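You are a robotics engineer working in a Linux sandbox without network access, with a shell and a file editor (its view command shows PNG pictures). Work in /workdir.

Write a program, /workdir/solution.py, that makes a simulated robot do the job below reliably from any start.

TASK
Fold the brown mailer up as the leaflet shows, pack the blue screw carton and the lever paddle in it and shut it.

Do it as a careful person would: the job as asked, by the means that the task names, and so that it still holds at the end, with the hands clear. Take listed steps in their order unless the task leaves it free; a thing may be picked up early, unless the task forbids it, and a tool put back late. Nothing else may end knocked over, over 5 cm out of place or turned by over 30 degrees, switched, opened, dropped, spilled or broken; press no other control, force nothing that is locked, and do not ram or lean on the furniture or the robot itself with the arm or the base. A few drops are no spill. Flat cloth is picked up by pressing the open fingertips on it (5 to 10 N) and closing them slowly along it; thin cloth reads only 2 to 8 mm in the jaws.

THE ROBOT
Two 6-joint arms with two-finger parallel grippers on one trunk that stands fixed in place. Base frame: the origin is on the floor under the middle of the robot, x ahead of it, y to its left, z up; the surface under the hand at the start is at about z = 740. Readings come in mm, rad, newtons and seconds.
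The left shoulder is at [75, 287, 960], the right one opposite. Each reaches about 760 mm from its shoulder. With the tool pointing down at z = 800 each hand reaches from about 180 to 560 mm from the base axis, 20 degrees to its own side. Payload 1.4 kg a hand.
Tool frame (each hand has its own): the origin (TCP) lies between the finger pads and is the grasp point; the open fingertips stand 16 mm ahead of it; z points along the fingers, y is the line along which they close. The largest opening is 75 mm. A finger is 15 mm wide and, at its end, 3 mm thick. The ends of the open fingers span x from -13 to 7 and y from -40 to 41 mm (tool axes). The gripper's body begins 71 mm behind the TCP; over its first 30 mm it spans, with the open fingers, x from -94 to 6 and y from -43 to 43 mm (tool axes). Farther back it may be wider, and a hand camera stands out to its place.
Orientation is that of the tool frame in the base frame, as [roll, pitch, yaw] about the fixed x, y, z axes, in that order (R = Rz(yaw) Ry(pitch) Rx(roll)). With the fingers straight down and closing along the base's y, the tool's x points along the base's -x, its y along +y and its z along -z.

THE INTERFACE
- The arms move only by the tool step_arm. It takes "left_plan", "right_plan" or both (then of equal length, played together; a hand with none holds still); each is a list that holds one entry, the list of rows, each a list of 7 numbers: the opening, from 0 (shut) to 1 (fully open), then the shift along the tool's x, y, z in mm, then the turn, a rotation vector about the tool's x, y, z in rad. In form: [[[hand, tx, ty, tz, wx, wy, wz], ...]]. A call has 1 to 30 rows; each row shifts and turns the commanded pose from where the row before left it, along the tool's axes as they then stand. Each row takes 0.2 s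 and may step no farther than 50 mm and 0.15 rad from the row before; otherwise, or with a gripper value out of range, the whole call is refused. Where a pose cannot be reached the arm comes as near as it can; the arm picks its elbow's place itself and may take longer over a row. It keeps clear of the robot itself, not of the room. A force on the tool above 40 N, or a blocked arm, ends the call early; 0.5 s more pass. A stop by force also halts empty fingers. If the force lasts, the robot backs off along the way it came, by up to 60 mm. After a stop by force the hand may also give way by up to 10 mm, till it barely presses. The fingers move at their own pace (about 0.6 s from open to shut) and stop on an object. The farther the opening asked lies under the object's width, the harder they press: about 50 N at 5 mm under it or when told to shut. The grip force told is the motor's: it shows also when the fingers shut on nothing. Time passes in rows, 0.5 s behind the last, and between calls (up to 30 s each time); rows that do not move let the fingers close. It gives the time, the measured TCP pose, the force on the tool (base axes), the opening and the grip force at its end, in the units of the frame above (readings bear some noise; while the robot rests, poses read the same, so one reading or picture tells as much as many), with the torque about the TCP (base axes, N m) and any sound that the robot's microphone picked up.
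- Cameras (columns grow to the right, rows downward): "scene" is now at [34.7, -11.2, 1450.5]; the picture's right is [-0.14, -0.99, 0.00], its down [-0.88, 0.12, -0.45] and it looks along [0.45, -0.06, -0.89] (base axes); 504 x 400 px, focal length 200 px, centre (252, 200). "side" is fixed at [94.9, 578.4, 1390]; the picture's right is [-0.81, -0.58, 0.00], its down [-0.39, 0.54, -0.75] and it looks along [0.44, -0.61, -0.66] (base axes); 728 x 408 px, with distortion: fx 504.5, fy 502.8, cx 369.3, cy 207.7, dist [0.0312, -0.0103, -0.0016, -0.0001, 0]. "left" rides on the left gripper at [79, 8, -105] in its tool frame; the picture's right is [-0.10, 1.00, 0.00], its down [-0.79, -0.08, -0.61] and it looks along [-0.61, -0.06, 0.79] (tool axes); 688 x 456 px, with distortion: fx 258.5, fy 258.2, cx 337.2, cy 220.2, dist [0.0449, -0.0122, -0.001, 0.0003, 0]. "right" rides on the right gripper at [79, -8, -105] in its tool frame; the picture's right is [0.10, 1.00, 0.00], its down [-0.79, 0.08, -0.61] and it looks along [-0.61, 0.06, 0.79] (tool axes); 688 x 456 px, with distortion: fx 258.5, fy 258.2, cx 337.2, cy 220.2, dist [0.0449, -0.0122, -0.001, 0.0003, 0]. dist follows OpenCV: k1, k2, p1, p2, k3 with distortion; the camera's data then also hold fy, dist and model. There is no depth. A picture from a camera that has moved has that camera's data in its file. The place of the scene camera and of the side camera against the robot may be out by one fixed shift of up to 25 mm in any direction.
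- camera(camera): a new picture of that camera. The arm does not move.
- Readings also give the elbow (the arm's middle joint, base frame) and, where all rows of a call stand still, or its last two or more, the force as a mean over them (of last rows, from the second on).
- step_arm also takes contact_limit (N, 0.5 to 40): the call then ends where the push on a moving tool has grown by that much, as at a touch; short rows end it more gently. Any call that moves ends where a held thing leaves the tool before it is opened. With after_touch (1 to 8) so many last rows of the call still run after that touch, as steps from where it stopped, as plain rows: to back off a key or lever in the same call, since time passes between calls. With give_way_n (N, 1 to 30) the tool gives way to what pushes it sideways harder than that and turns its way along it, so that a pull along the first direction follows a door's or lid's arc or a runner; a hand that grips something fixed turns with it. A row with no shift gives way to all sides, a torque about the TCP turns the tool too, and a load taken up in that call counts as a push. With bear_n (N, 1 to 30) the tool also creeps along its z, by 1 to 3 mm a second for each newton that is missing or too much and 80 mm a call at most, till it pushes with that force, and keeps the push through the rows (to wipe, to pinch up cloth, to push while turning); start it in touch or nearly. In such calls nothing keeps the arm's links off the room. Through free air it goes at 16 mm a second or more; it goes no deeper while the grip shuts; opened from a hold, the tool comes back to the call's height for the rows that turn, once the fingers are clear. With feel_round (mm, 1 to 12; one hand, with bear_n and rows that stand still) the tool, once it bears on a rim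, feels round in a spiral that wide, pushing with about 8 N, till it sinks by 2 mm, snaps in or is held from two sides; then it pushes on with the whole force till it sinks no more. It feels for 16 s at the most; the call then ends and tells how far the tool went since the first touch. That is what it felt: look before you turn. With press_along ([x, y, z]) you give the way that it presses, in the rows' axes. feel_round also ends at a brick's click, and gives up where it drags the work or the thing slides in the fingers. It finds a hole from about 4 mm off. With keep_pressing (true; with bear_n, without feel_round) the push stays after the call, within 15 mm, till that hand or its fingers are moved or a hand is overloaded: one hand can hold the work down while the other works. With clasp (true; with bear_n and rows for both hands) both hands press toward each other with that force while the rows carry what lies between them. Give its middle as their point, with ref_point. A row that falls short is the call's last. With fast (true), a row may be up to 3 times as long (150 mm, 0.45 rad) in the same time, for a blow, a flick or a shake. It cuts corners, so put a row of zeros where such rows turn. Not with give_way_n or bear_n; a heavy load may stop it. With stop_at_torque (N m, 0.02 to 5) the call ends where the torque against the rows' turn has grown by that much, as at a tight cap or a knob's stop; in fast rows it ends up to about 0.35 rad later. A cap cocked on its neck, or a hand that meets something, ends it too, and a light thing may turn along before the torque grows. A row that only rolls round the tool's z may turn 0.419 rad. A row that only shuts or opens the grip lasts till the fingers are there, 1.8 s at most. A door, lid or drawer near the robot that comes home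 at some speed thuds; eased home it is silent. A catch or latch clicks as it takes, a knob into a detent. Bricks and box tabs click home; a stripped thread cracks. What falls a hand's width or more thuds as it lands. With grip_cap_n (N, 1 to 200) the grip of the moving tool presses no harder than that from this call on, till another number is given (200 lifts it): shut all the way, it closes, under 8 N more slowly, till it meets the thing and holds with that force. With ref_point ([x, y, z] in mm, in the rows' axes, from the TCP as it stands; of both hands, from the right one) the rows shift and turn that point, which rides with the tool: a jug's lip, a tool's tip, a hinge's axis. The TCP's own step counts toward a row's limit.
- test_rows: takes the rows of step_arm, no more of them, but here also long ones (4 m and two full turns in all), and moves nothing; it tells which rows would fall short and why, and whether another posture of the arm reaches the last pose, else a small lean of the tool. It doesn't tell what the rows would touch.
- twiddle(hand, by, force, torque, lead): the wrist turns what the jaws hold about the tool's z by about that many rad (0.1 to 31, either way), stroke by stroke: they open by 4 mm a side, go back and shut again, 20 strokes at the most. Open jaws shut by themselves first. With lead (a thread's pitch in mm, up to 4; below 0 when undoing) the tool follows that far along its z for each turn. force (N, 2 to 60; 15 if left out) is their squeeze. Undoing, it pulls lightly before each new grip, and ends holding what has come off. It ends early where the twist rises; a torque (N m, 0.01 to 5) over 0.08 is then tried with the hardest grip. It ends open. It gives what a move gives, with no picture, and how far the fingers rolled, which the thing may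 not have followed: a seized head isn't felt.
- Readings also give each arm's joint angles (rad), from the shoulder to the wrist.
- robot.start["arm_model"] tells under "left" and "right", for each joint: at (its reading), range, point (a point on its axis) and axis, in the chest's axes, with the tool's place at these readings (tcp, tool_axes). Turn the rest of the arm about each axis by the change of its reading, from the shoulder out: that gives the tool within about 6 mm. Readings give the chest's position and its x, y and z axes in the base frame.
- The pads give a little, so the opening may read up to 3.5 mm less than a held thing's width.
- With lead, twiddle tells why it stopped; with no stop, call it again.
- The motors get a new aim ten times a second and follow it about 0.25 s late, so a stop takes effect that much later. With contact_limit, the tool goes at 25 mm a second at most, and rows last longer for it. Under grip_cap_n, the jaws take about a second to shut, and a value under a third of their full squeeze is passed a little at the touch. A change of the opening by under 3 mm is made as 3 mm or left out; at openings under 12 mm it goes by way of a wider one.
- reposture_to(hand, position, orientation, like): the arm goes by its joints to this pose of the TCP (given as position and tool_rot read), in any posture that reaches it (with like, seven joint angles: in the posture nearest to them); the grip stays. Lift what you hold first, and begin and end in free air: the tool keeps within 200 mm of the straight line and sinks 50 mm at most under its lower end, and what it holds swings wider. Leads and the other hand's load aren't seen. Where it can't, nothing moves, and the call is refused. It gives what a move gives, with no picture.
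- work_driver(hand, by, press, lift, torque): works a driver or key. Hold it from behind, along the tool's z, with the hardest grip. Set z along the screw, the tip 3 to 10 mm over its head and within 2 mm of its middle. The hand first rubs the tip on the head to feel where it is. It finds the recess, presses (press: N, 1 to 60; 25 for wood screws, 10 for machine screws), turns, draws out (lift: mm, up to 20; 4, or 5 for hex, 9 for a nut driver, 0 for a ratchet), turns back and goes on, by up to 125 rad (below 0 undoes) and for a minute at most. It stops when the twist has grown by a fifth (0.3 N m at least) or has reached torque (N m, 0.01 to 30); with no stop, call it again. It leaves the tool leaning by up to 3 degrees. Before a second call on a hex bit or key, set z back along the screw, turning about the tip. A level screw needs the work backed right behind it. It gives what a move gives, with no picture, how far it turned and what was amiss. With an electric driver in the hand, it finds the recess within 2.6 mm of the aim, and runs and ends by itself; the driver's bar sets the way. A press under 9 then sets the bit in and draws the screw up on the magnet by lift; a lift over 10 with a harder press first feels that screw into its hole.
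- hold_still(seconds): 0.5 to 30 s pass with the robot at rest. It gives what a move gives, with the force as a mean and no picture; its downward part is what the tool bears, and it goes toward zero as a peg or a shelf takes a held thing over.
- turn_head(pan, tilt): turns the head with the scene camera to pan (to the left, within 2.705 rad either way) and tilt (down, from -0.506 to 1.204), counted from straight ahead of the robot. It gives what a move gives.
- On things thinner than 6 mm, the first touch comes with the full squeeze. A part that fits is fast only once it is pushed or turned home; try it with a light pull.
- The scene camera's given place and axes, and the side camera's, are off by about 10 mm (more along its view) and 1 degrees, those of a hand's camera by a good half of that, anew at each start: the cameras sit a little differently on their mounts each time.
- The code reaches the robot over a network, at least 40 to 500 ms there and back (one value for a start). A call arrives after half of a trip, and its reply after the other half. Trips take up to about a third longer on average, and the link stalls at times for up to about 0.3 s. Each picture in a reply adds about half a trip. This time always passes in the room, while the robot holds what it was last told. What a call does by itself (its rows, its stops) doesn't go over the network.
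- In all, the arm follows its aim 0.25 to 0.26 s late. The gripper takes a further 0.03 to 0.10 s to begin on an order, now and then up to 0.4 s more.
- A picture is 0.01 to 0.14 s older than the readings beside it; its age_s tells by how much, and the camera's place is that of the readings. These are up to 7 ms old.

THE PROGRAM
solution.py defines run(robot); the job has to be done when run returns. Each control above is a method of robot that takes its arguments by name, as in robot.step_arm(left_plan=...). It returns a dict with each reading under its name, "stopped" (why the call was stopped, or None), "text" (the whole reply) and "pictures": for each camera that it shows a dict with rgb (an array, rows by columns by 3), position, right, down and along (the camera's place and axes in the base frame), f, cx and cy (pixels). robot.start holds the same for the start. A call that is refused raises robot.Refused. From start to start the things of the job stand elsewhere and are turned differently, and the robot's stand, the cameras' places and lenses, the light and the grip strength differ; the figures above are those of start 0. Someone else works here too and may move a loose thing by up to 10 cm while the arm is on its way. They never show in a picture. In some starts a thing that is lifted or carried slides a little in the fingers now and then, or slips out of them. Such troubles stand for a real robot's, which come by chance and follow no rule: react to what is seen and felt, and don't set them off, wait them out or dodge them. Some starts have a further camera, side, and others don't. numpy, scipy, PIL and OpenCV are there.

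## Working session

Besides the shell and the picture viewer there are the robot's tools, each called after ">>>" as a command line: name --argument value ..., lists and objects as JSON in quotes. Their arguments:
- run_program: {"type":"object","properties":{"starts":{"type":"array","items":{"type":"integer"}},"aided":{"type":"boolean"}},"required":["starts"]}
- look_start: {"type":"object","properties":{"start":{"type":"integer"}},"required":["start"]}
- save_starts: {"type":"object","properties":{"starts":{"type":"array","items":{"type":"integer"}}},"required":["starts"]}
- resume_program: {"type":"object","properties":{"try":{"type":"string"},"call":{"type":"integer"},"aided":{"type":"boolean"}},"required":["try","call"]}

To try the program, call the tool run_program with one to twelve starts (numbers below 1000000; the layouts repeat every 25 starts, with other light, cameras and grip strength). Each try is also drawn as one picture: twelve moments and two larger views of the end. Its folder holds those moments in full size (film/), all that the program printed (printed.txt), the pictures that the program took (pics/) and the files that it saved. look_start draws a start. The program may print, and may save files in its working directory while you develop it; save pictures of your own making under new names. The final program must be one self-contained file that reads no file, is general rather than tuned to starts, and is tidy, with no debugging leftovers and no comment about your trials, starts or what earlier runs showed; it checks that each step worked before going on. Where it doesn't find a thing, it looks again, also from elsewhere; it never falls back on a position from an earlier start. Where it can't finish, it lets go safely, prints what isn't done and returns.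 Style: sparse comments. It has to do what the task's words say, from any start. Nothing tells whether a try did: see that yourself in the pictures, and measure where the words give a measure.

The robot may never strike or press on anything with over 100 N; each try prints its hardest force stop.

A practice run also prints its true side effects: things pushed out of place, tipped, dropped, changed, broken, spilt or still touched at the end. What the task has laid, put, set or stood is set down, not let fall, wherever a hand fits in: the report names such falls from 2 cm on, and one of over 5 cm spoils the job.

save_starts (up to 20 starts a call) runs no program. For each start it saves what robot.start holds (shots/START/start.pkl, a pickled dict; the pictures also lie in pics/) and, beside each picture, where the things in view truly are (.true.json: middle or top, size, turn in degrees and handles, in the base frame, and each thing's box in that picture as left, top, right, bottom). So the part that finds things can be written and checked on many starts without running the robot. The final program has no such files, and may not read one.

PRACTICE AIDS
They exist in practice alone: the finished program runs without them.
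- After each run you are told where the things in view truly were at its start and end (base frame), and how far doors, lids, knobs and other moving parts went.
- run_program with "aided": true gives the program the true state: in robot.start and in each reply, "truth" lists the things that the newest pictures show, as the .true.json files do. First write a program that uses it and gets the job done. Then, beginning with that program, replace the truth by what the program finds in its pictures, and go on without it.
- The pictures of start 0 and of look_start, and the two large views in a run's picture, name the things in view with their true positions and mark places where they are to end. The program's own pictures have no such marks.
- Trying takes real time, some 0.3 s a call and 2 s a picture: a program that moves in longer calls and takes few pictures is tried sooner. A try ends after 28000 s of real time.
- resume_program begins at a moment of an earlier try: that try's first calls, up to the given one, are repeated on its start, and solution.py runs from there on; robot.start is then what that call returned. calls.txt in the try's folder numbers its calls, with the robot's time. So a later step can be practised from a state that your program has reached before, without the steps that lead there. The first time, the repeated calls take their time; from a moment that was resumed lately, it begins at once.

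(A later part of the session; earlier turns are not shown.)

```bash
cd /workdir; cat dev/p5_job.py
```

```text
# ---------------------------------------------------------------- front and back walls

class Walls(Hands):
    def turned(self, side):
        """Where the mailer lies while its long walls are folded: the lid toward that side."""
        return flat(max(370, self.edge + 62), -80 * side, -90 + 85 * side)

    def square(self):
        """Where the mailer lies for the rest of the job: the lid away from the robot."""
        return flat(max(380, self.edge + 70), 0, -90)

    def lid_side(self):
        return 1 if wrap(yaw_of(self.box) + 90) > 0 else -1

    def front_forks(self, pitches):
        return [(arm, Fork(arm, self.hinge("front", along), way, pitch))
                for pitch in pitches for along in (-28, 28, -60, 60) for arm in self.arms for way in (1, -1)]

    def stand_front(self):
        """Lifts the front wall far enough to serve as a handle."""
        forks = sorted(self.front_forks((0, 8, 16, 24, 30, 35)), key=lambda c: c[1].pitch - 2 * c[1].force)
        for arm, fork in forks:
            if all(map(arm.reaches, (raised(fork(-5, 3, 0, 75), 95), fork(-12, 3, -3, 60), fork(5, 3, 46, 75), fork(-12, 3, 46, 0)))):
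                break
        else:
            raise Failed("no hand reaches the front wall")
        self.slack.add("front")
        self.lift(arm, fork, 64.9, (32, 42, 42) if self.angles.get("front", 0) < 20 else (42, 42))
        self.park(arm)
        self.angles["front"] = 45
        self.observe({"front": 25})
        return self.angles["front"] > 45

    def bring(self, goal):
        """Slides the mailer toward goal by its front wall, as far as one grip allows."""
        angle = np.radians(self.angles["front"])
        recoil = pose([0, 11 / np.tan(angle) + 28 * np.cos(angle), 0])
        count = 2 + int(max(gap(self.box, goal)[0] / 22, gap(self.box, goal)[1] / 0.09))
        way = [between(self.box, goal @ inv(recoil), k / count) for k in range(count + 1)]
        best = (0,)
        for arm, fork in self.front_forks((20, 8, 30)):
            grip = inv(self.box) @ fork(-CARD / 2, 30, 0, CARD)
            if best[0] <= count and arm.reaches(raised(fork(-15, 26, 0, 75), 70)):
                reach = next((k for k, B in enumerate(way) if not arm.reaches(raised(B @ grip, 56))), count + 1)
                best = max(best, (reach, arm, fork), key=lambda c: c[0])
        if best[0] < 2:
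            raise Failed("no hand can move the mailer")
        reach, arm, fork = best
        note('bring', arm.name, reach, count + 1, fork.pitch, fork.way)
        astride = fork(-15, 26, 0, 75)
        self.travel({arm: [arm.above(astride, h) for h in ((250, 170, 96) if "lid" in self.slack else (96,))]}, grips={arm: [1]}, grip_cap_n=200)
        self.move({arm: astride}, step=18, free=False)
        widths = np.linspace(75, 11, 9)[1:]
        self.follow({arm: [fork(-min(15, w / 2), 26, 0, w) for w in widths]}, grips={arm: widths / 75}, rest=0)
        self.jaws({arm: 0}, grip_cap_n=30)
        dbg('pinched', arm, fork.frame)
        if DRY[0]: arm.opening = 3
        if not 0.8 < arm.opening < 9:
            raise Failed("the jaws missed the front wall")
        grip = inv(self.box) @ fork(-CARD / 2, apply(inv(fork.frame), arm.tip()[:3, 3])[2], 0, CARD)
        self.follow({arm: [raised(B @ grip, 3) for B in way[:reach]] + [way[reach - 1] @ grip]}, rest=2)
        self.box = way[reach - 1] @ recoil
        self.let_go(arm, 0.7, 80)
        self.park(arm)
        self.observe({"front": 15})
        return moved(self.box, goal) < 25

    def lift_tuck(self):
        s = self.lid_side()
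        arm = self.arm_at(s)
        self.slack.add("tuck")
        self.lift(arm, Fork(arm, self.hinge("tuck", -20 * s), -s), 58.4, (35, 38))
        self.angles["tuck"] = 25
        return True

    def raise_back(self):
        """A finger goes in under the tuck flap, swings lid and back wall over and flattens the wall on the floor."""
        s = self.lid_side()
        arm, holder = self.arm_at(s), self.arm_at(-s)
        self.hold(holder, self.slant([-10 * s, -20, 4], 0, 24, -90 * s))
        self.observe()

        def finger(y, z, lean):
            return self.slant([-10 * s, y, z], 180, lean, -90 * s)

        crease, low, steep = self.hinge("back"), finger(0, 0, 55)[:3, :3], finger(0, 0, 48)[:3, :3]
        self.travel({arm: finger(315, 75, 55)}, grips={arm: [0]})
        self.move({arm: finger(305, 6, 55)}, step=15, free=False)
        self.move({arm: finger(270, 5, 55)}, step=8, free=False)
        self.slack |= {"back", "lid", ("back ear", 1), ("back ear", -1)}
        arc = [(10 * s, *station) for station in BACK_ARC]
        self.sweep(arm, crease, arc[:9], low, 3)
        dbg('up', arm, crease)
        self.sweep(arm, crease, arc[8:], [low] + [steep] * 3, 4.8, step=8)
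        self.flatten(arm, crease)
        self.sweep(arm, crease, [(10 * s, 150, 55), (10 * s, 60, 55)], steep, 0)
        self.release(holder, 90)
        self.move({arm: [finger(200, 50, 48), arm.above(finger(240, 0, 20), 230)]}, step=35)
        self.park()
        self.angles.update({"back": 80, "lid": -28, ("back ear", 1): -34, ("back ear", -1): -34})
        self.observe({"back": 25, "lid": 20, "tuck": 15, ("back ear", 1): 15, ("back ear", -1): 15})
        return self.angles["back"] > 72

    def raise_front(self):
        s = self.lid_side()
        arm, holder = self.arm_at(-s), self.arm_at(s)
        spot, start = self.at(-55 * s, 22, 4, -90 * s, 10), self.slant([40 * s, -135, 35], 0, 52, -90 * s)
        self.travel({holder: [holder.above(spot, h) for h in (250, 170, 100)]})
        self.hold(holder, spot)
        self.travel({arm: raised(start, 70)}, grips={arm: [0]})
        self.move({arm: start}, step=20)
        crease, orient = self.hinge("front"), start[:3, :3]
        self.slack |= {("front ear", 1), ("front ear", -1)}
        self.sweep(arm, crease, [(40 * s, 24, 78), (40 * s, 36, 58), (40 * s, 100, 56)], orient, 3.5)
        self.sweep(arm, crease, [(40 * s, 100, 56), (40 * s, 150, 56)], orient, 4.5)
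        self.flatten(arm, crease)
        self.sweep(arm, crease, [(40 * s, 160, 56), (40 * s, 75, 58), (40 * s, 60, 90)], orient, 0)
        self.release(holder, 90)
        self.move({holder: holder.above(spot, 250)})
        self.park()
        self.angles.update({"front": 85, ("front ear", 1): -34, ("front ear", -1): -34})
        self.observe({"front": 20, "back": 8, "lid": 8, ("front ear", 1): 15, ("front ear", -1): 15})
        return self.angles["front"] > 74


# The finger's way round the back wall's crease: angle and radius.
BACK_ARC = [(1, 213), (8, 205), (20, 196), (32, 188), (48, 178), (66, 165), (76, 110), (82, 60), (100, 52), (125, 55), (140, 55), (165, 55)]


# ---------------------------------------------------------------- ears and side walls

class Sides(Walls):
    def steady(self, arm):
        """One hand pins the floor on its own side, clear of walls and lid."""
        s = -arm.side
        T = self.slant([s * 30, -19, 4], s * 60, 28, s * 22)
        self.travel({arm: [raised(arm.goal, max(0, TABLE + 110 - arm.goal[2, 3])), raised(T, 110)]}, grips={arm: [0]})
        self.hold(arm, T)

    def fold_ear(self, arm, s, f):
        """Swings an ear flat against its wall; s is 1 on the right and f is 1 at the back."""
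        x, z = np.array([s, 0, 0]), np.array([0, -f, 0])
        crease = self.box @ pose([s * 90, f * HALF_DEPTH, CARD / 2], about([1, 0, 0], -f * SAG[f]) @ np.c_[x, np.cross(z, x), z])
        for k, (retreat, path) in enumerate(EAR_PATHS[f]):
            stations = [(s * f * height, angle, radius) for height, angle, radius, *_ in path]
            poses = [arm.eased(pose(apply(crease, about([0, -1, 0], angle) @ [radius, along, 0]),
                                    self.slant([0, 0, 0], s * azimuth, lean, s * heading)[:3, :3]))
                     for (along, angle, radius), (*_, azimuth, lean, heading) in zip(stations, path)]
            turns = [T[:3, :3] for T in poses]
            outside = pose(poses[0][:3, 3] + self.box[:3, :3] @ [s * 50, 0, 0], turns[0])
            if k == 0:
                self.travel({arm: arm.above(outside, 85)}, grips={arm: [0]})
            self.move({arm: [arm.above(outside, 40), poses[0]]}, step=22)
            dbg('start', arm, crease)
            self.sweep(arm, crease, stations, turns, 0.8, step=9, rest=2)
            dbg('end', arm, crease, ('scene',))
            if retreat:
                back = [(along, angle, radius + 6) for along, angle, radius in stations[:-retreat - 1:-1]]
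                self.sweep(arm, crease, back, turns[:-retreat - 1:-1], 0, step=20, rest=0)
            self.follow({arm: [arm.tip() @ pose([0, 0, -d]) for d in (12, 35, 65)]}, rest=0)
        dbg('back', arm, crease)

    def turn_ear(self, arm, s):
        """Takes a front ear between the nearly shut jaws, turns it in beyond square and leaves it square."""
        def fork(angle, radius, pitch, aside=0, height=41, sag=6):
            wall = self.box @ pose([s * 90, -HALF_DEPTH, CARD / 2], about([1, 0, 0], sag) @ about(UP, 90 - s * (90 - angle)))
            return wall @ pose([radius, s * aside, height], facing(0, pitch))

        start = fork(12, 24, -16, -24, sag=2)
        self.travel({arm: raised(start, 55)}, grips={arm: [0.72]})
        self.move({arm: start}, step=18, free=False, exact=3)
        dbg('start', arm, None)
        path = [fork(12, r, -16, aside, sag=3) for r, aside in ((27, -21), (30, -17), (33, -12), (35, -7), (36, -4))]
        self.follow({arm: path}, grips={arm: [0.6, 0.45, 0.3, 0.16, 0.06]}, rest=2)
        dbg('caught', arm, None)
        pitch = lambda angle: np.interp(angle, (12, 60, 110, 158), (-16, 4, 18, 24))
        self.follow({arm: [fork(a, 36 + a / 27, pitch(a)) for a in np.linspace(12, 163, 21)]}, rest=2)
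        dbg('turned', arm, None)
        self.follow({arm: [fork(a, 40, 22, sag=sag) for a, sag in zip(np.linspace(148, 96, 6), np.linspace(6, 0, 6))]})
        dbg('square', arm, None)
        self.follow({arm: [arm.tip()]}, grips={arm: [0.3]})
        self.rise(arm, height=70)

    def right_wall(self, arm, f, sag):
        """Takes the front or back wall by the ear on this hand's side and turns it upright."""
        s = -arm.side
        hinge = self.box @ pose([0, f * HALF_DEPTH, CARD / 2])
        grip = inv(hinge) @ self.at(s * 90, f * 27, 33, 0, 24 + 6 * f)
        path = [hinge @ pose(R=about([1, 0, 0], -f * a)) @ grip for a in np.linspace(sag, -6, 3 + int(sag / 5))]
        self.travel({arm: raised(path[0], 55)}, grips={arm: [0.45]})
        self.move({arm: path[0]}, step=18, free=False)
        self.jaws({arm: 0}, grip_cap_n=14)
        dbg('ear pinched', arm, None)
        self.follow({arm: path[1:]}, push={arm: self.box[:3, :3] @ [0, -1.5 * f, -3]}, rest=2)
        dbg('righted', arm, None)

    def lift_side(self, arm):
        s = -arm.side
        self.lift(arm, Fork(arm, self.hinge(("inner", s), -30 * s), s, 14), 65.3, (28, 30))

    def roll_side(self, arm):
        s = -arm.side
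        fork = Fork(arm, self.hinge(("outer", s)), s)
        start = fork(*ROLL[0][:6])
        self.travel({arm: raised(start, 85)}, grips={arm: [0]})
        self.move({arm: start}, step=15, free=False)
        self.trace(arm, fork, ROLL[:9])
        dbg('over', arm, fork.frame, (arm.name,))
        self.trace(arm, fork, ROLL[8:], rest=2)
        dbg('in', arm, fork.frame, (arm.name,))
        return self.latch(arm, fork.frame)

    def latch(self, arm, crease):
        """Works the tabs into their slots: the rail behind the fingers drags the rim down, the jaws draw the tabs over."""
        outward, clicks = crease[:3, 0], self.clicks

        def drag(weight, inward, opening, cap, lean=0, tips=6):
            T = arm.tip()
            T = pose(T[:3, 3] - 2.5 * UP + 0.2 * (tips - inward) * outward, about(crease[:3, 1], -lean) @ T[:3, :3])
            force = -weight * UP - inward * outward
            self.follow({arm: [T]}, push={arm: np.r_[force + tips * outward, np.cross(T[:3, :3] @ RAIL, force)]},
                        grips={arm: [opening / 75]}, grip_cap_n=cap, rest=2)
            dbg(f'drag {weight} {inward} {opening} {cap}', arm, crease)

        drag(12, 0, 15, 200, tips=0)
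        drag(20, 2, 15, 200, tips=0)
        drag(22, 8, 15, 200, tips=0)
        for _ in range(4):
            drag(20, 6, 0, 28, tips=8)
            drag(20, 6, 0, 200, tips=8)
            for _ in range(3):
                if self.clicks == clicks:
                    drag(24, 14, 0, 2, lean=2)
            if self.clicks == clicks:
                drag(24, 10, 22, 200, tips=0)
            if self.clicks > clicks:
                return True

    def clamp_side(self, arm):
        """Takes the finished side wall between the jaws and holds the mailer down by it."""
        s = -arm.side
        T = self.at(s * 89.5, 0, 30, 0, 24)
        self.travel({arm: [raised(arm.goal, max(0, TABLE + 100 - arm.goal[2, 3])), raised(T, 70)]}, grips={arm: [0.5]}, grip_cap_n=200)
        self.move({arm: T}, step=18, free=False)
        self.jaws({arm: 0}, grip_cap_n=25)
        self.bear(arm, 16)

    def fold_ears(self, arm):
        s, holder = -arm.side, self.arm_at(-arm.side)
        self.steady(holder)
        self.observe({"back": 8, "lid": 8})
        self.fold_ear(arm, s, 1)
        self.angles["back ear", s] = 88
        self.observe({"back": 12})
        self.turn_ear(arm, s)
        self.angles["front ear", s] = 82
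        shot(self, arm)
        self.release(holder, 110)
        self.park()
        self.observe({"back": 12, "lid": 8})
        return True

    def close_right(self):
        arm, holder = self.right, self.left
        self.steady(holder)
        self.lift_side(arm)
        self.angles["inner", 1] = 15
        self.release(holder, 110)
        self.right_wall(holder, 1, np.clip(90 - self.angles["back"], 4, 40))
        self.jaws({holder: 0}, grip_cap_n=30)
        self.bear(holder, 16)
        self.angles["back"] = 90
        self.observe({"back": 8, ("inner", 1): 10})
        self.right_wall(arm, -1, 6)
        self.let_go(arm)
        self.observe()
        latched = self.roll_side(arm)
        self.let_go(arm, 0.55, 90)
        self.settle_side(1)
        self.observe()
        return latched

    def close_left(self):
        arm, holder = self.left, self.right
        self.clamp_side(holder)
        self.let_go(arm)
        self.observe()
        self.lift_side(arm)
        self.angles["inner", -1] = 15
        self.observe({("inner", -1): 10})
        latched = self.roll_side(arm)
        self.let_go(arm, 0.55, 90)
        self.let_go(holder, 0.55, 90)
        self.settle_side(-1)
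        self.park()
        self.observe({"lid": 10, "tuck": 10})
        return latched

    def settle_side(self, s):
        fixed = {"back": 90, "front": 89, ("back ear", s): 90, ("front ear", s): 90, ("outer", s): 89.6, ("rim", s): 82, ("inner", s): 97}
        self.angles.update(fixed)
        self.slack -= set(fixed)


# How far the back (1) and front (-1) walls tend to lean outward, in degrees.
< truncated lines 308-326 >
...np.array([4, 0, -87])


# ---------------------------------------------------------------- the two items

class Packer(Sides):
    def grasp_pose(self, arm, item, place, choices):
        """How this hand takes the item across its width, or None; a choice is a skew, a pitch and a roll."""
        for skew, pitch, roll in choices:
            for flip in sorted((0, 180), key=lambda a: abs(wrap(yaw_of(place) + a - arm.bearing(place[:3, 3])))):
                toward = np.sign(wrap(arm.bearing(place[:3, 3]) - yaw_of(place) - flip))
                T = place @ pose([item.hold, 0, 5 + 0.3 * roll], facing(flip + toward * skew, pitch, toward * roll))
                if arm.reaches(T) and arm.reaches(raised(T, 25)):
                    return T

    def pick(self, item, place, choices):
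        """Looks again from just above the item and takes it; gives the hand and its pose in the item's frame."""
        arm = self.arm_at(np.sign(place[1, 3]))
        for _ in range(4):
            T = self.grasp_pose(arm, item, place, choices)
            if T is None:
                raise Failed(f"the {item.name} is out of reach")
            self.travel({arm: arm.above(T, 80)}, grips={arm: [1]}, grip_cap_n=200)
            before, (x, y) = place, place[:2, 3]
            place = search_item(self.look(arm), item, (x - 110, x + 110), (y - 110, y + 110))
            if place is None:
                raise Failed(f"the {item.name} is no longer where it was")
            if gap(before, place)[0] < 14:
                break
        T = self.grasp_pose(arm, item, place, choices)
        if T is None:
            raise Failed(f"the {item.name} is out of reach")
        self.move({arm: raised(T, 24)}, step=18, exact=2.5)
        self.move({arm: T}, step=8, free=False)
        self.jaws({arm: 0}, grip_cap_n=item.squeeze)
        if DRY[0]: arm.opening = item.width
        dbg('picked', arm, place)
        if not 12 < arm.opening < item.width + 12:
            raise Failed(f"the jaws missed the {item.name}")
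        return arm, inv(place) @ arm.tip()

    def put(self, arm, item, T, over):
        """Carries the held item low through the poses in over, sets it down at T and lets go."""
        self.move({arm: raised(arm.goal, 18)}, step=9, free=False, carrying=True)
        self.travel({arm: over}, carrying=True)
        self.move({arm: raised(T, 25)}, step=18, free=False, exact=3, carrying=True)
        self.follow({arm: [raised(T, h) for h in (17, 10, 5, 2, 0)]}, rest=2)
        dbg('set', arm, None)
        self.let_go(arm, min(1, (arm.opening + 14) / 75), 95)

    def swept(self):
        """Points of the table that the mailer or the hands will pass over while it is folded."""
        turned, square = self.turned(self.lid_side()), self.square()
        body = EDGE_POINTS[EDGE_POINTS[:, 1] < 130]
        shares = np.linspace(0, 1, 10)
        return np.concatenate([apply(between(self.box, turned, t), EDGE_POINTS[::3]) for t in shares]
                              + [apply(between(turned, square, t), body[::3]) for t in shares]
                              + [square[:3, 3] + np.mgrid[-70:81:15, -300:301:15, 0:1].reshape(3, -1).T])

    def clear_away(self, item):
        """Moves an item that lies in the way, or is awkward to reach, to the side."""
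        place, swept = self.find_item(item), self.swept()
        side = np.sign(place[1, 3])

        def handy(P, room):
            return np.linalg.norm(swept - P[:3, 3], axis=1).min() > room and self.grasp_pose(self.arm_at(side), item, P, PLAIN) is not None

        if handy(place, 55):
            return True
        spots = [flat(x, side * y, 0) for x in np.arange(max(330, self.edge + 70), self.edge + 400, 20) for y in range(300, 500, 20)]
        spot = next(P for P in sorted(spots, key=lambda P: np.hypot(P[0, 3] - 400, abs(P[1, 3]) - 460)) if handy(P, 75))
        arm, grip = self.pick(item, place, PLAIN + SLANTED)
        goals = [spot @ pose(R=about(UP, a)) @ grip for a in range(0, 360, 15)]
        goal = min(filter(arm.reaches, goals), key=lambda G: abs(yaw_of(G @ inv(pose(R=facing())))))
        self.put(arm, item, goal, [raised(goal, 28)])
        return handy(self.find_item(item), 50)

    def pack(self, item):
        arm, grip = self.pick(item, self.find_item(item), PLAIN)
        goal = min((self.box @ pose([item.slot, 4, CARD], about(UP, a)) @ grip for a in (90, -90)), key=lambda G: gap(G, self.at(0, 0, 0))[1])
        beside = pose(apply(self.box, [-arm.side * 200, -10, 28]), goal[:3, :3])
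        self.put(arm, item, goal, [beside, raised(beside, 62), raised(goal, 85)])
        self.park(arm)
        self.observe()
        return self.packed(item)

    def packed(self, item):
        x, y = self.box[:2, 3]
        place = search_item(self.scene(), item, (x - 80, x + 80), (y - 110, y + 110))
        return place is not None and np.all(np.abs(apply(inv(self.box), place[:3, 3])[:2]) < (70, 40))


PLAIN = [(0, 20, roll) for roll in (0, 6, 12)]
SLANTED = [(0, 32, 0), (0, 32, 12), (0, 8, 12), (15, 32, 12), (0, 42, 12), (15, 42, 15), (30, 42, 15)]


# ---------------------------------------------------------------- the lid

class Job(Packer):
    def wing_fork(self, arm, along, pitch):
        s = -arm.side
        return Fork(arm, self.hinge(("wing", s), s * along), s, pitch)

    def take_lid(self, arm):
        """Pinches the lid and its flat wing from the side, which stands the lid upright."""
        self.angles["lid"] = 0
        fork = self.wing_fork(arm, -28, -20)
        self.travel({arm: arm.near(fork(76, 16, -90, 75, along=10))}, grips={arm: [1]}, grip_cap_n=200)
        self.move({arm: fork(-14, 16, -90, 75)}, step=18, exact=2.5)
        dbg('astride', arm, fork.frame)
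        widths = (66, 57, 48, 39, 30, 21, 12)
        self.follow({arm: [fork(-14, min(16, w / 2), -90, w) for w in widths]}, grips={arm: [w / 75 for w in widths]}, rest=0)
        self.jaws({arm: 0}, grip_cap_n=30)
        dbg('lid pinched', arm, fork.frame)
        arm.grasp = inv(self.lid()) @ arm.tip()

    def lid(self, angle=None):
        return self.box @ folded(self.angles if angle is None else {"back": 90, "lid": angle})["lid"]

    def swing_lid(self, arms, angle, weight=8):
        """Turns the lid to this angle by the hands that hold it."""
        steps = np.linspace(self.angles["lid"], angle, 3 + int(abs(angle - self.angles["lid"]) / 6))[1:]
        self.follow({arm: [self.lid(a) @ arm.grasp for a in steps] for arm in arms}, push={arm: down(weight) for arm in arms}, rest=2)
        self.angles = {**self.angles, "lid": angle}
        dbg('swung', arms[0], None)

    def fold_flap(self, arm, crease, start, end, stiffness):
        """One finger pushes a flap of the lid round its crease, while the other passes behind the lid."""
        def station(angle, radius, width=56, push=1.0):
            c, s = np.cos(np.radians(angle)), np.sin(np.radians(angle))
            force = push * np.clip(20 + angle, 0, 29 + 0.4 * angle) * stiffness / radius
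            return radius * c, radius * s, np.interp(angle, (0, 100), (-78, -90)), width, crease.pitch, 0, -s * force, c * force

        angle, radius, push = start - 26, 47, 1.0
        first = station(angle, radius, push=0)
        outside = crease(first[0] + 34, *first[1:4])
        self.travel({arm: [arm.near(outside @ pose([0, 0, -30])), outside]}, grips={arm: [56 / 75]}, grip_cap_n=200)
        self.move({arm: crease(*first[:4])}, step=18, exact=2.5)
        for _ in range(8):
            goal = min(angle + 34, end)
            self.trace(arm, crease, [station(angle, radius, push=push), station(goal, np.interp(goal, (0, 120), (46, 36)), push=push)], step=9)
            u, _, z = apply(inv(crease.frame), arm.tip()[:3, 3]) + [0, 0, 28]
            before, angle, radius = angle, np.degrees(np.arctan2(z, u)), np.hypot(u, z)
            dbg(f'arc {angle:.0f} {radius:.0f} {push:.1f}', arm, crease.frame)
            push += 0.4 * (angle < before + 16)
            if angle > end - 12:
                return station(angle, radius)
        raise Failed("a flap of the lid does not fold")

    def fold_tuck(self, arm):
        crease = Fork(arm, self.hinge("tuck", -25), 1, 20)
        self.fold_flap(arm, crease, 22, 118, 2.5)
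        self.leave_flap(arm, crease, 56)

    def fold_wing(self, arm):
        """Folds this hand's wing well in and keeps it between the jaws, against the lid."""
        crease = self.wing_fork(arm, -18, -17)
        last = self.fold_flap(arm, crease, 0, 118, 1.7)
        self.trace(arm, crease, [last, (-21, 28, -90, 31, -17, 0, -1.5, -1), (-24, 16, -90, 18, -17, 0, -1, 0), (-24, 7, -90, 9, -17, 0, 0, 0)], step=8)
        self.jaws({arm: 0}, grip_cap_n=22)
        dbg('wing in', arm, crease.frame)
        arm.grasp = inv(self.lid()) @ arm.goal

    def ridge(self, arm, elevation):
        return Fork(arm, self.lid(90 - elevation) @ CREASES["tuck"][0] @ pose([0, -30, 0]), 1, 15)

    def shut_lid(self, arm, holder):
        """Leads the tuck flap in behind the front wall and presses the lid home."""
        crease = self.ridge(arm, 47)
        T = crease(*RIDGE[0][:6])
        self.travel({arm: [arm.near(arm.goal @ pose([0, 0, -30])), arm.eased(self.slant([150, 0, 200], 70, 45, 90)), arm.near(T @ pose([0, 0, -35]))]},
                    grips={arm: [RIDGE[0][3] / 75]}, grip_cap_n=200)
        self.move({arm: T}, step=15, exact=2)
        dbg('astride', arm, crease.frame)
        self.trace(arm, crease, RIDGE[:3], step=8)
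        dbg('ridge', arm, crease.frame)
        self.trace(arm, crease, RIDGE[2:], step=8, rest=2)
        dbg('ridge', arm, crease.frame)
        T = arm.goal
        self.follow({arm: [arm.tip()]}, push={arm: 2.5 * T[:3, 2]})
        self.leave_flap(holder, self.wing_fork(holder, -18, -17), 23)
        self.travel({holder: [holder.near(holder.goal @ pose([0, 0, -30])), self.parked(holder)]})
        dbg('holder gone', arm, None)
        self.box = pose((arm.tip()[:3, 3] - T[:3, 3]) * [1, 1, 0]) @ self.box
        self.follow({arm: [self.ridge(arm, e)(*RIDGE[-1][:6]) for e in np.linspace(44, 18, 9)]}, push={arm: down(2.5)})
        dbg('entered', arm, None)
        T = arm.tip()
        finger = np.array([0, np.sign(T[:3, 1] @ self.box[:3, 1]), 0])
        spot, upright = apply(T, finger * arm.opening / 2), self.at(0, 0, 0, 90, 15, -6)

        def on_finger(rows):
            path, pushes = [], []
            for place, width, share, weight in rows:
                R = between(T, upright, share)[:3, :3]
                force = -weight * (UP + 0.3 * (place[2] > TABLE + 72) * self.box[:3, 1])
                path.append(pose(place - R @ finger * width / 2, R))
                pushes.append(np.r_[force, np.cross(R @ finger * width / 2, force)])
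            self.follow({arm: path}, push={arm: pushes}, grips={arm: [row[1] / 75 for row in rows]})
            dbg(f'on finger {np.round(apply(inv(self.box), apply(arm.tip(), finger * arm.opening / 2)))} {np.round(apply(inv(self.box), place))}', arm, None)

        on_finger([(spot, w, share, 3.5) for w, share in ((38, 0.12), (41, 0.27), (44, 0.42), (47, 0.56))])
        on_finger([(spot, w, share, 3.5) for w, share in ((52, 0.7), (58, 0.85), (64, 1), (70, 1))])
        home = spot - 4 * self.box[:3, 1] + (TABLE + 70 - spot[2]) * UP
        on_finger([(spot + (home - spot) * t, 70, 1, 5 + 3 * t) for t in (0.25, 0.5, 0.75, 1)])
        for force in (10, 18):
            T = raised(arm.tip(), -2)
            self.follow({arm: [T]}, push={arm: np.r_[-force * UP, np.cross(T[:3, :3] @ finger * 35, -force * UP)]}, rest=2)
            dbg('press', arm, None)
        self.release(arm, 70)

    def leave_flap(self, arm, fork, width=30):
        arm.press = 0
        T = arm.tip()
        self.follow({arm: [T] * 3}, grips={arm: [arm.grip, width / 75]}, grip_cap_n=200)
        self.follow({arm: [pose(T[:3, 3] + d * fork.frame[:3, 0], T[:3, :3]) for d in (6, 14, 24, 36, 50, 70)]})
        dbg('left', arm, fork.frame)

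    def fold_lid_flaps(self):
        left, right = self.arms
        self.take_lid(left)
        self.swing_lid([left], 25)
        left.press = 10
        self.observe()
        self.fold_tuck(right)
        self.move({right: right.eased(self.slant([170, 20, 200], 80, 45, 90))})
        self.swing_lid([left], -4)
        self.bear(left, 14)
        self.angles["tuck"] = 65
        self.observe()
        self.fold_wing(right)
        self.bear(right, 14)
        self.angles["wing", 1] = 172
        self.leave_flap(left, self.wing_fork(left, -28, -20))
        self.observe()
        self.fold_wing(left)
        self.leave_flap(right, self.wing_fork(right, -18, -17))
        self.angles.update({("wing", 1): 103, ("wing", -1): 172})
        self.observe()
        self.swing_lid([left], 43, 6)
        self.observe()
        return True

    def close(self):
        self.shut_lid(self.right, self.left)
        self.angles.update({"lid": 90, "tuck": 88, ("wing", -1): 103})
        self.slack = set()
        self.park()
        self.observe()
        return True

    def recover(self):
        for arm in self.arms:
            self.let_go(arm, min(1, arm.opening / 75 + 0.25), 90)
        self.park()
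        self.observe(dict.fromkeys(self.slack, 15))

    def ensure(self, what, step, *arguments, tries=3):
        """Does a step again until it tells that it has worked."""
        for _ in range(tries):
            mark(self, what)
            try:
                if step(*arguments):
                    return
            except Failed as error:
                note(what, error)
                self.recover()
        raise Failed(f"could not {what}")

    def steps(self):
        """The job in its order: what each step is called, what does it, and with what."""
        for item in (CARTON, PADDLE):
            yield f"move the {item.name} aside", self.clear_away, item
        yield "lift the front wall", self.stand_front
        yield "turn the mailer sideways", self.bring, self.turned(self.lid_side())
        yield "lift the tuck flap", self.lift_tuck
        yield "raise the back wall", self.raise_back
        yield "raise the front wall", self.raise_front
        yield "turn the mailer square", self.bring, self.square()
        for arm in self.arms:
            yield f"fold the {arm.name} ears", self.fold_ears, arm
        yield "roll the right side", self.close_right
        yield "roll the left side", self.close_left
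        for item in (CARTON, PADDLE):
            yield f"pack the {item.name}", self.pack, item
        yield "fold the wings and the tuck flap", self.fold_lid_flaps
        yield "shut the lid", self.close


# The same for the front fingertip round the tuck flap's crease, with the other fingertip ending on the lid.
RIDGE = [(32, 33, -136, 60, 15, 0, 0, 0), (16, 42, -136, 64, 15, 0, -1, 0.5), (1, 42, -134, 61, 15, 0, -3, 0),
         (-12, 38, -129, 50, 15, 0, -4.5, -0.5), (-22, 31, -123, 38, 15, 0, -4.5, 0.5)]
```

```bash
cd /workdir; sed -n 304,330p dev/p5_job.py; cat dev/p3_scout.py; cat dev/harness.py
```

```text
        self.slack -= set(fixed)


# How far the back (1) and front (-1) walls tend to lean outward, in degrees.
SAG = {1: 14, -1: 5}

# For each stroke: how many stations to go back by, then stations of the fingertip's height, angle and radius
# with the azimuth, lean and heading of the fingers.
EAR_PATHS = {
    1: [(0, [(22, -66, 64, 95, 44, -10), (24, -46, 36, 95, 44, -10), (26, -12, 28, 95, 46, -12), (28, 32, 25, 88, 50, -18), (28, 76, 26, 78, 53, -24)]),
        (4, [(28, 6, 56, 88, 50, 88), (28, 22, 33, 88, 50, 88), (28, 60, 26, 85, 50, 85), (26, 90, 26, 75, 50, 80), (22, 118, 26, 60, 50, 75),
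             (18, 140, 27, 50, 48, 75), (15, 158, 29, 42, 46, 68)])],
    -1: [(4, [(14, -75, 48, 48, 36, 60), (14, -45, 35, 48, 36, 60), (16, -12, 29, 50, 40, 60), (18, 32, 26, 60, 45, 60), (18, 76, 26, 75, 44, 60),
              (15, 118, 28, 92, 36, 60), (12, 156, 30, 120, 27, 60)])],
}

# The inner fingertip's way round a side wall's crease: u, z, lean, jaw width, pitch, along, push along u and z.
ROLL = [(160, 8, -52, 0, 20, 10, 0, 0), (108, 3, -52, 0, 20, 10, -0.8, 0), (97, 21, -52, 0, 22, 10, -0.5, 0.5),
        (75, 44, -46, 0, 30, 15, -0.7, 0.9), (42, 73, -38, 0, 40, 22, -1.3, 0.7), (42, 73, -38, 50, 40, 22, -1.3, 0.7),
        (2, 86, -32, 50, 46, 28, -2, 0), (-21, 85, -26, 50, 48, 30, -2, -1.2), (-36, 75, -22, 50, 48, 30, -1, -2.5),
        (-36, 62, -18, 48, 48, 30, 0, -3), (-33, 45, -10, 42, 48, 30, 0.5, -3), (-24, 30, -3, 30, 48, 32, 0.5, -2),
        (-18, 24, 0, 22, 49, 33, 0, -2), (-11, 21, 0, 15, 49, 33, 0, -4)]
RAIL = np.array([4, 0, -87])


# ---------------------------------------------------------------- the two items



# ---------------------------------------------------------------- keeping track

# Where a hand looks from: the spot it looks at, its height, and the swing, lean and sway of its fingers.
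STATIONS = [(-60, 110, 150, 0, 0, 0), (-40, 60, 110, 50, 5, -20), (0, 30, 130, 95, 10, 10), (0, -40, 70, 30, 25, 15),
            (-70, 0, 100, -20, -10, -10), (-30, 30, 140, -60, 10, 15), (20, 90, 90, -95, 20, -10), (-40, 120, 60, -20, 30, 0),
            (-90, 20, 60, -50, 5, 15)]


def moved(A, B):
    distance, angle = gap(A, B)
    return distance + 120 * angle


class Scout(Rig):
    """Knows where the mailer is and how its creases stand, and calibrates the arms and the scene camera on it."""

    def __init__(self, robot):
        super().__init__(robot)
        self.box = self.eye = self.edge = None
        self.angles, self.slack = {}, set()
        self.views, self.blanks, self.tips = [], [], {}

    def at(self, x, y, z, heading=0, pitch=0, roll=0):
        """A fingertip pose in the box's frame; heading counts from the direction of the lid."""
        return self.box @ pose([x, y, z], facing(90 + heading, pitch, roll))

    def slant(self, spot, azimuth=0, lean=0, heading=0):
        """A fingertip pose in the box's frame, the fingers leant toward azimuth; both angles count left from the lid's way."""
        toward = about(UP, 90 + azimuth)
        return self.box @ pose(spot, toward @ about([0, -1, 0], lean) @ toward.T @ facing(90 + heading))

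    def hinge(self, name, along=0):
        return self.box @ folded(self.angles)[PANELS[name][0]] @ CREASES[name][0] @ pose([0, along, 0])

    def parked(self, arm):
        return pose([270, arm.side * 450, 960], facing(arm.side * 10))

    def park(self, *arms):
        self.travel({arm: [arm.above(arm.goal, max(150, arm.goal[2, 3] - TABLE)), self.parked(arm)] for arm in arms or self.arms})

    def scene(self):
        picture = self.look()
        if self.eye is not None:
            picture.place = self.eye
        return picture

    def find_blank(self):
        self.park()
        for pan, tilt in ((0, 1.1), (0.25, 1.0), (-0.25, 1.0)):
            self.take(self.robot.turn_head(pan=pan, tilt=tilt))
            picture = self.look()
            blank = search_blank(picture)
            if blank is not None:
                self.box = fit_mailer([picture], blank, {}, {}, 20, [0]).box
                return
        raise Failed("the flat mailer is not in sight")

    def observe(self, loose=None, hands=()):
        """Updates the mailer's place and the loose creases, given with how many degrees each may be off; tells how far it had moved."""
        pictures, before = [self.scene(), *map(self.look, hands)], self.box
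        free = {**dict.fromkeys(self.slack, 8), **(loose or {})}
        fits = [fit_mailer(pictures, *scan_mailer(pictures, self.box, self.angles, free, shift), free, 8, [0] + [1.5] * len(hands))
                for shift in (0.1, 6, 35)]
        fit = max(fits, key=lambda f: f.share - moved(before, f.box) / 2000)
        report(self, pictures, fit, loose)
        if fit.share < 0.2:
            raise Failed("the mailer is not in sight")
        self.box = fit.box
        self.angles.update({name: fit.angles[name] for name in loose or ()})
        return moved(before, self.box)

    def viewpoint(self, arm, target, height, swing, lean, sway):
        """A pose from which the hand's camera sees the target above its own fingers."""
        spot = target + height * UP
        for _ in range(4):
            T = arm.leaning(spot, arm.bearing(spot) + arm.side * swing, lean, arm.side * sway)
            camera = T @ pose(-TIP) @ arm.mount
            ray = camera[:3, :3] @ [0, -0.3, 1]
            spot = spot + 0.8 * (target - camera[:3, 3] - ray * (target[2] - camera[2, 3]) / ray[2])
            spot[0] = max(spot[0], 260)
        return T

    def survey(self, arm):
        """One hand looks at the flat blank from several sides."""
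        middle, pictures = apply(self.box, [0, 50, 0]), []
        for dx, dy, *station in STATIONS:
            self.travel({arm: self.viewpoint(arm, middle + [dx, arm.side * dy, 0], *station)}, grips={arm: [1]})
            pictures.append(self.look(arm))
        self.park(arm)
        views = []
        for picture in pictures:
            blank = scan_mailer([picture], self.box, {}, {}, 25)[0]
            fit = fit_mailer([picture], blank, {}, {}, 0, [15], (30, 20, 12, 8, 4, 3, 3))
            if fit.share > 0.25:
                views.append((picture, inv(blank) @ fit.cameras[0], np.linalg.inv(fit.covariance[3:, 3:]), 0))
        self.tips[arm] = fingertip_pixels(pictures)
        return views

    def calibrate(self):
        for _ in range(3):
            views = self.survey(self.left) + self.survey(self.right)
            if self.observe() < 3 and len(views) > 11:
                break
        else:
            raise Failed("the hands' cameras get no steady view of the flat mailer")
        (blank,), misfit = calibrate(self.arms, views, self.tips, [self.box])
        note("calibration", np.round(misfit, 1), *(np.round(a.cal, 1) for a in self.arms))
        picture = self.look()
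        picture.place = blank @ inv(self.box) @ picture.place
        self.eye = picture.place = fit_mailer([picture], blank, {}, {}, 0, [12]).cameras[0]
        self.box, self.edge, self.views = blank, table_edge(picture), views
        for arm in self.arms:
            arm.goal = arm.tip()

    def find_item(self, item):
        """Looks for an item on the table: from the head, then from each hand."""
        self.park()
        bounds = (self.edge - 10, self.edge + 460), (-620, 620)
        place = search_item(self.scene(), item, *bounds)
        for arm in self.arms:
            for x, y in ((120, 450), (300, 380), (200, 150)):
                if place is None:
                    target = np.array([self.edge + x, arm.side * y, TABLE])
                    self.travel({arm: self.viewpoint(arm, target, 260, 0, 10, 0)}, grips={arm: [1]})
                    place = search_item(self.look(arm), item, *bounds)
                    self.park(arm)
        if place is None:
            raise Failed(f"the {item.name} is not in sight")
        return place
"""dev only: builds the program from its parts, adds checkpoints, logging and debug pictures"""
import os, sys, pickle, types, glob, time, traceback
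import numpy as np
np.set_printoptions(precision=1,suppress=True,linewidth=220)
def load():
    m=types.ModuleType('prog'); sys.modules['prog']=m; m.note=note; m.dbg=dbg; m.mark=mark; m.DRY=DRY; m.report=report; m.shot=shot
    for f in sorted(glob.glob('/workdir/dev/p[0-9]_*.py')): exec(compile(open(f).read(),f,'exec'),m.__dict__)
    return m
LOG=[None]
def note(*a):
    s=' '.join(str(round(float(x),1)) if isinstance(x,(float,np.floating)) else str(x) for x in a)
    if LOG[0] is None: print(s)
    else: LOG[0].write(s+'\n'); LOG[0].flush()
class Wrap:
    def __init__(s,robot,n=0): s.r=robot; s.n=n; s.start=robot.start; s.Refused=robot.Refused; s.truth=robot.start.get('truth'); s.last=__import__('collections').defaultdict(int,robot.start); s.T={}
    def __getattr__(s,k):
        f=getattr(s.r,k)
        def g(**kw):
            prev=s.last; t=time.time(); r=f(**kw); s.n+=1; a=s.T.setdefault(k,[0,0,0]); a[0]+=1; a[1]+=time.time()-t; a[2]+=r.get('time_s',s.last.get('time_s',0))-s.last.get('time_s',0); TIMES.update(s.T)
            if r.get('truth'): s.truth=r['truth']; KNOW.update({t['name']:t for t in r['truth']})
            if 'time_s' in r: s.last=r
            for key in r:
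                if key not in KNOWN and key!='stops so far' and not key.startswith('stopped') and not key.startswith(('left_','right_')) and 'joints allow' not in key: note('  [',s.n,key,':',r[key],']')
            if r.get('stopped'): note('  [',s.n,'STOPPED',r['stopped'][:70],'forces before',prev['left_contact_force'],prev['right_contact_force'],'after',r['left_contact_force'],r['right_contact_force'],']')
            return r
        return g
KNOWN={'stopped','text','time_s','chest position','chest axes','head pan, tilt','truth','pictures','taken'}
def short(n): return n.replace('brown mailer ','').replace('right ','R').replace('left ','L').replace(' wall','').replace('front ear','fe').replace('back ear','be').replace('lid wing','wing')
def state(job,tag='',cams=('scene',)):
    """takes pictures (so the truth is fresh) and logs the true angles"""
    if DRY[0]: return {}
    T={t['name']:t for t in job.robot.truth or []} if not cams else {}
    for c in cams:
        p=job.look({'left':job.left,'right':job.right}.get(c)); SHOTS.append((f'{job.robot.n} {tag}',p.rgb,c))
        for t in job.robot.truth or []: T[t['name']]=t
        KNOW.update({t['name']:t for t in job.robot.truth or []})
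        pickle.dump(([p],dict(KNOW),job.box,dict(job.angles),None,getattr(job,'gauge',None),set(job.slack)),open(f'obs_{job.robot.n}.pkl','wb'))
    m=T.get('brown mailer',{})
    D=sys.modules['prog'].inv(job.box)@true_box(job) if m else np.eye(4)
    return f"#{job.robot.n} {tag} | box {D[0,3]:.0f} {D[1,3]:.0f} {sys.modules['prog'].yaw_of(D):.0f}"+(f" tilt {m.get('tilt')}" if m.get('tilt') else '')+' | '+line()
SHOTS=[]; KNOW={}; TIMES={}
def sheet():
    import cv2
    if not SHOTS: return
    ims=[]
    for tag,rgb,c in SHOTS:
        rgb=np.asarray(rgb)
        if c=='scene': rgb=rgb[90:290,110:394]
        elif c!='side': rgb=rgb[60:340,130:544]
        im=cv2.resize(rgb,(560,380),interpolation=cv2.INTER_CUBIC); im=(255*(im/255.)**0.8).astype(np.uint8)
        cv2.putText(im,tag,(5,20),0,0.6,(255,255,0),2); ims.append(im)
    for k in range(0,len(ims),12):
        P=ims[k:k+12]; P+=[P[0]*0]*(-len(P)%3)
        cv2.imwrite(f'sheet{k//12}.jpg',np.vstack([np.hstack(P[i:i+3]) for i in range(0,len(P),3)])[:,:,::-1],[1,88])
def mark(job,name):
    if DRY[0]: return
    w=job.robot; job.robot=None
    for v in job.views: v[0].cache=v[0].small=None
    V=job.views; job.views=V if name in('cal',) else []
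    pickle.dump((job,w.n),open(f'ck_{w.n}.pkl','wb')); job.robot=w; job.views=V
    note('==',name,'call',w.n,'t',w.last.get('time_s'))
def begin(robot,m,ck=None):
    LOG[0]=open('log.txt','w')
    if ck is None: job=m.Job(Wrap(robot))
    else: job,n=pickle.load(open(glob.glob(f'/workdir/runs/{ck[0]:03d}_*/ck_{ck[1]}.pkl')[0],'rb')); job.robot=Wrap(robot,n)
    JOB[0]=job; return job
JOB=[None]
def guard(f):
    def run(robot):
        t=time.time()
        try: f(robot)
        except Exception: note(traceback.format_exc()[-900:])
        finally: sheet(); JOB[0] and mark(JOB[0],'end'); note('real s',time.time()-t,{k:np.round(v) for k,v in TIMES.items()})
    return run
DRY=[False]; ROWS=[0]; TRACE=[]

def dbg(tag,arm=None,frame=None,cams=()):
    """logs true angles and the arm's tip (and tilt) in a frame"""
    j=JOB[0]; m=sys.modules['prog']
    if DRY[0]: return
    T=state(j,tag,cams)
    if arm is not None:
        F=m.inv(j.box if frame is None else frame); P=F@arm.tip(); G=F@arm.goal; r=lambda v:' '.join(f'{x:.0f}' for x in v)
        T+=f" | tip {r(P[:3,3])} off {r(P[:3,3]-G[:3,3])} F {r(F[:3,:3]@(np.linalg.solve(arm.jacobian(arm.q,m.TIP)[1].T,arm.lag()*m.STIFFNESS*1000))[:3])} o{arm.opening:.0f} g{j.robot.last[arm.name+'_grip_force']:.0f}"
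    note(T)
def true(name,default=0):
    return next((t['now'] for n,t in KNOW.items() if short(n)==name),default)
KEY={'front':'front wall','back':'back wall','lid':'lid','tuck':'tuck flap'}
for s_,w_ in ((1,'right'),(-1,'left')):
    KEY.update({('front ear',s_):w_+' front ear',('back ear',s_):w_+' back ear',('wing',s_):w_+' lid wing',('outer',s_):w_+' outer wall',('rim',s_):w_+' wall top',('inner',s_):w_+' inner wall'})
def true_box(job):
    m=sys.modules['prog']; b=KNOW['brown mailer']; return getattr(job,'gauge',np.eye(4))@m.flat(*b['centre'][:2],b['yaw'])
def gauge(job):
    m=sys.modules['prog']
    if 'brown mailer' in KNOW:
        job.gauge=np.eye(4); job.gauge=job.box@m.inv(true_box(job)); note('gauge',job.box[:2,3]-KNOW['brown mailer']['centre'][:2],m.yaw_of(job.gauge),'edge',job.edge)
def report(job,pictures,fit,loose):
    m=sys.modules['prog']; n=job.robot.n
    for p in pictures: p.cache=p.small=None
    pickle.dump((pictures,dict(KNOW),job.box,dict(job.angles),loose,getattr(job,'gauge',None),set(job.slack)),open(f'obs_{n}.pkl','wb'))
    SHOTS.append((f'{n} obs',pictures[0].rgb,'scene'))
    if 'brown mailer' not in KNOW: return note(f'#{n} obs',fit.box[:2,3],m.yaw_of(fit.box),'share',int(fit.share*100),{k:round(fit.angles[k]) for k in loose or ()})
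    D=m.inv(true_box(job))@fit.box; M=m.inv(job.box)@fit.box
    note(f'#{n} obs err',D[:2,3],m.yaw_of(D),'moved',M[:2,3],m.yaw_of(M),'share',int(fit.share*100),' '.join(f"{short(KEY[k])}:{fit.angles[k]:.0f}/{true(short(KEY[k])):.0f}" for k in loose or ()),'|',line())
def line():
    return ' '.join(f"{short(n)}={t['now']:.0f}" for n,t in sorted(KNOW.items()) if 'now' in t and abs(t['now'])>1.5 and abs(t['now']-LASTLINE.get(n,0))>1.5 and not LASTLINE.update({n:t['now']}))
LASTLINE={}
def shot(job,arm):
    if DRY[0]: return
    p=job.look(arm); SHOTS.append((f'{job.robot.n} shot',p.rgb,arm.name)); pickle.dump(([p],dict(KNOW),job.box,dict(job.angles),None,getattr(job,'gauge',None),set(job.slack)),open(f'obs_{job.robot.n}.pkl','wb'))
WANT={2:{'front':40},4:{'tuck flap':10},5:{'back':66},6:{'front':70},8:{'Lbe':60,'Lfe':60},9:{'Rbe':60,'Rfe':60},10:{'Rwall top':78},11:{'Lwall top':78},14:{'Lwing':95,'Rwing':95}}
def go(j,first=-1,last=99,strict=True):
    """runs the job's steps first..last; stops where the truth shows a failure"""
    if first<0: j.find_blank(); j.calibrate(); gauge(j); mark(j,'cal')
    for k,step in enumerate(j.steps()):
        if first<=k<=last:
            note('STEP',k); j.ensure(*step)
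            for n,v in WANT.get(k,{}).items():
                if strict and KNOW and true(n)<v: return note('ABORT',n,true(n))
```

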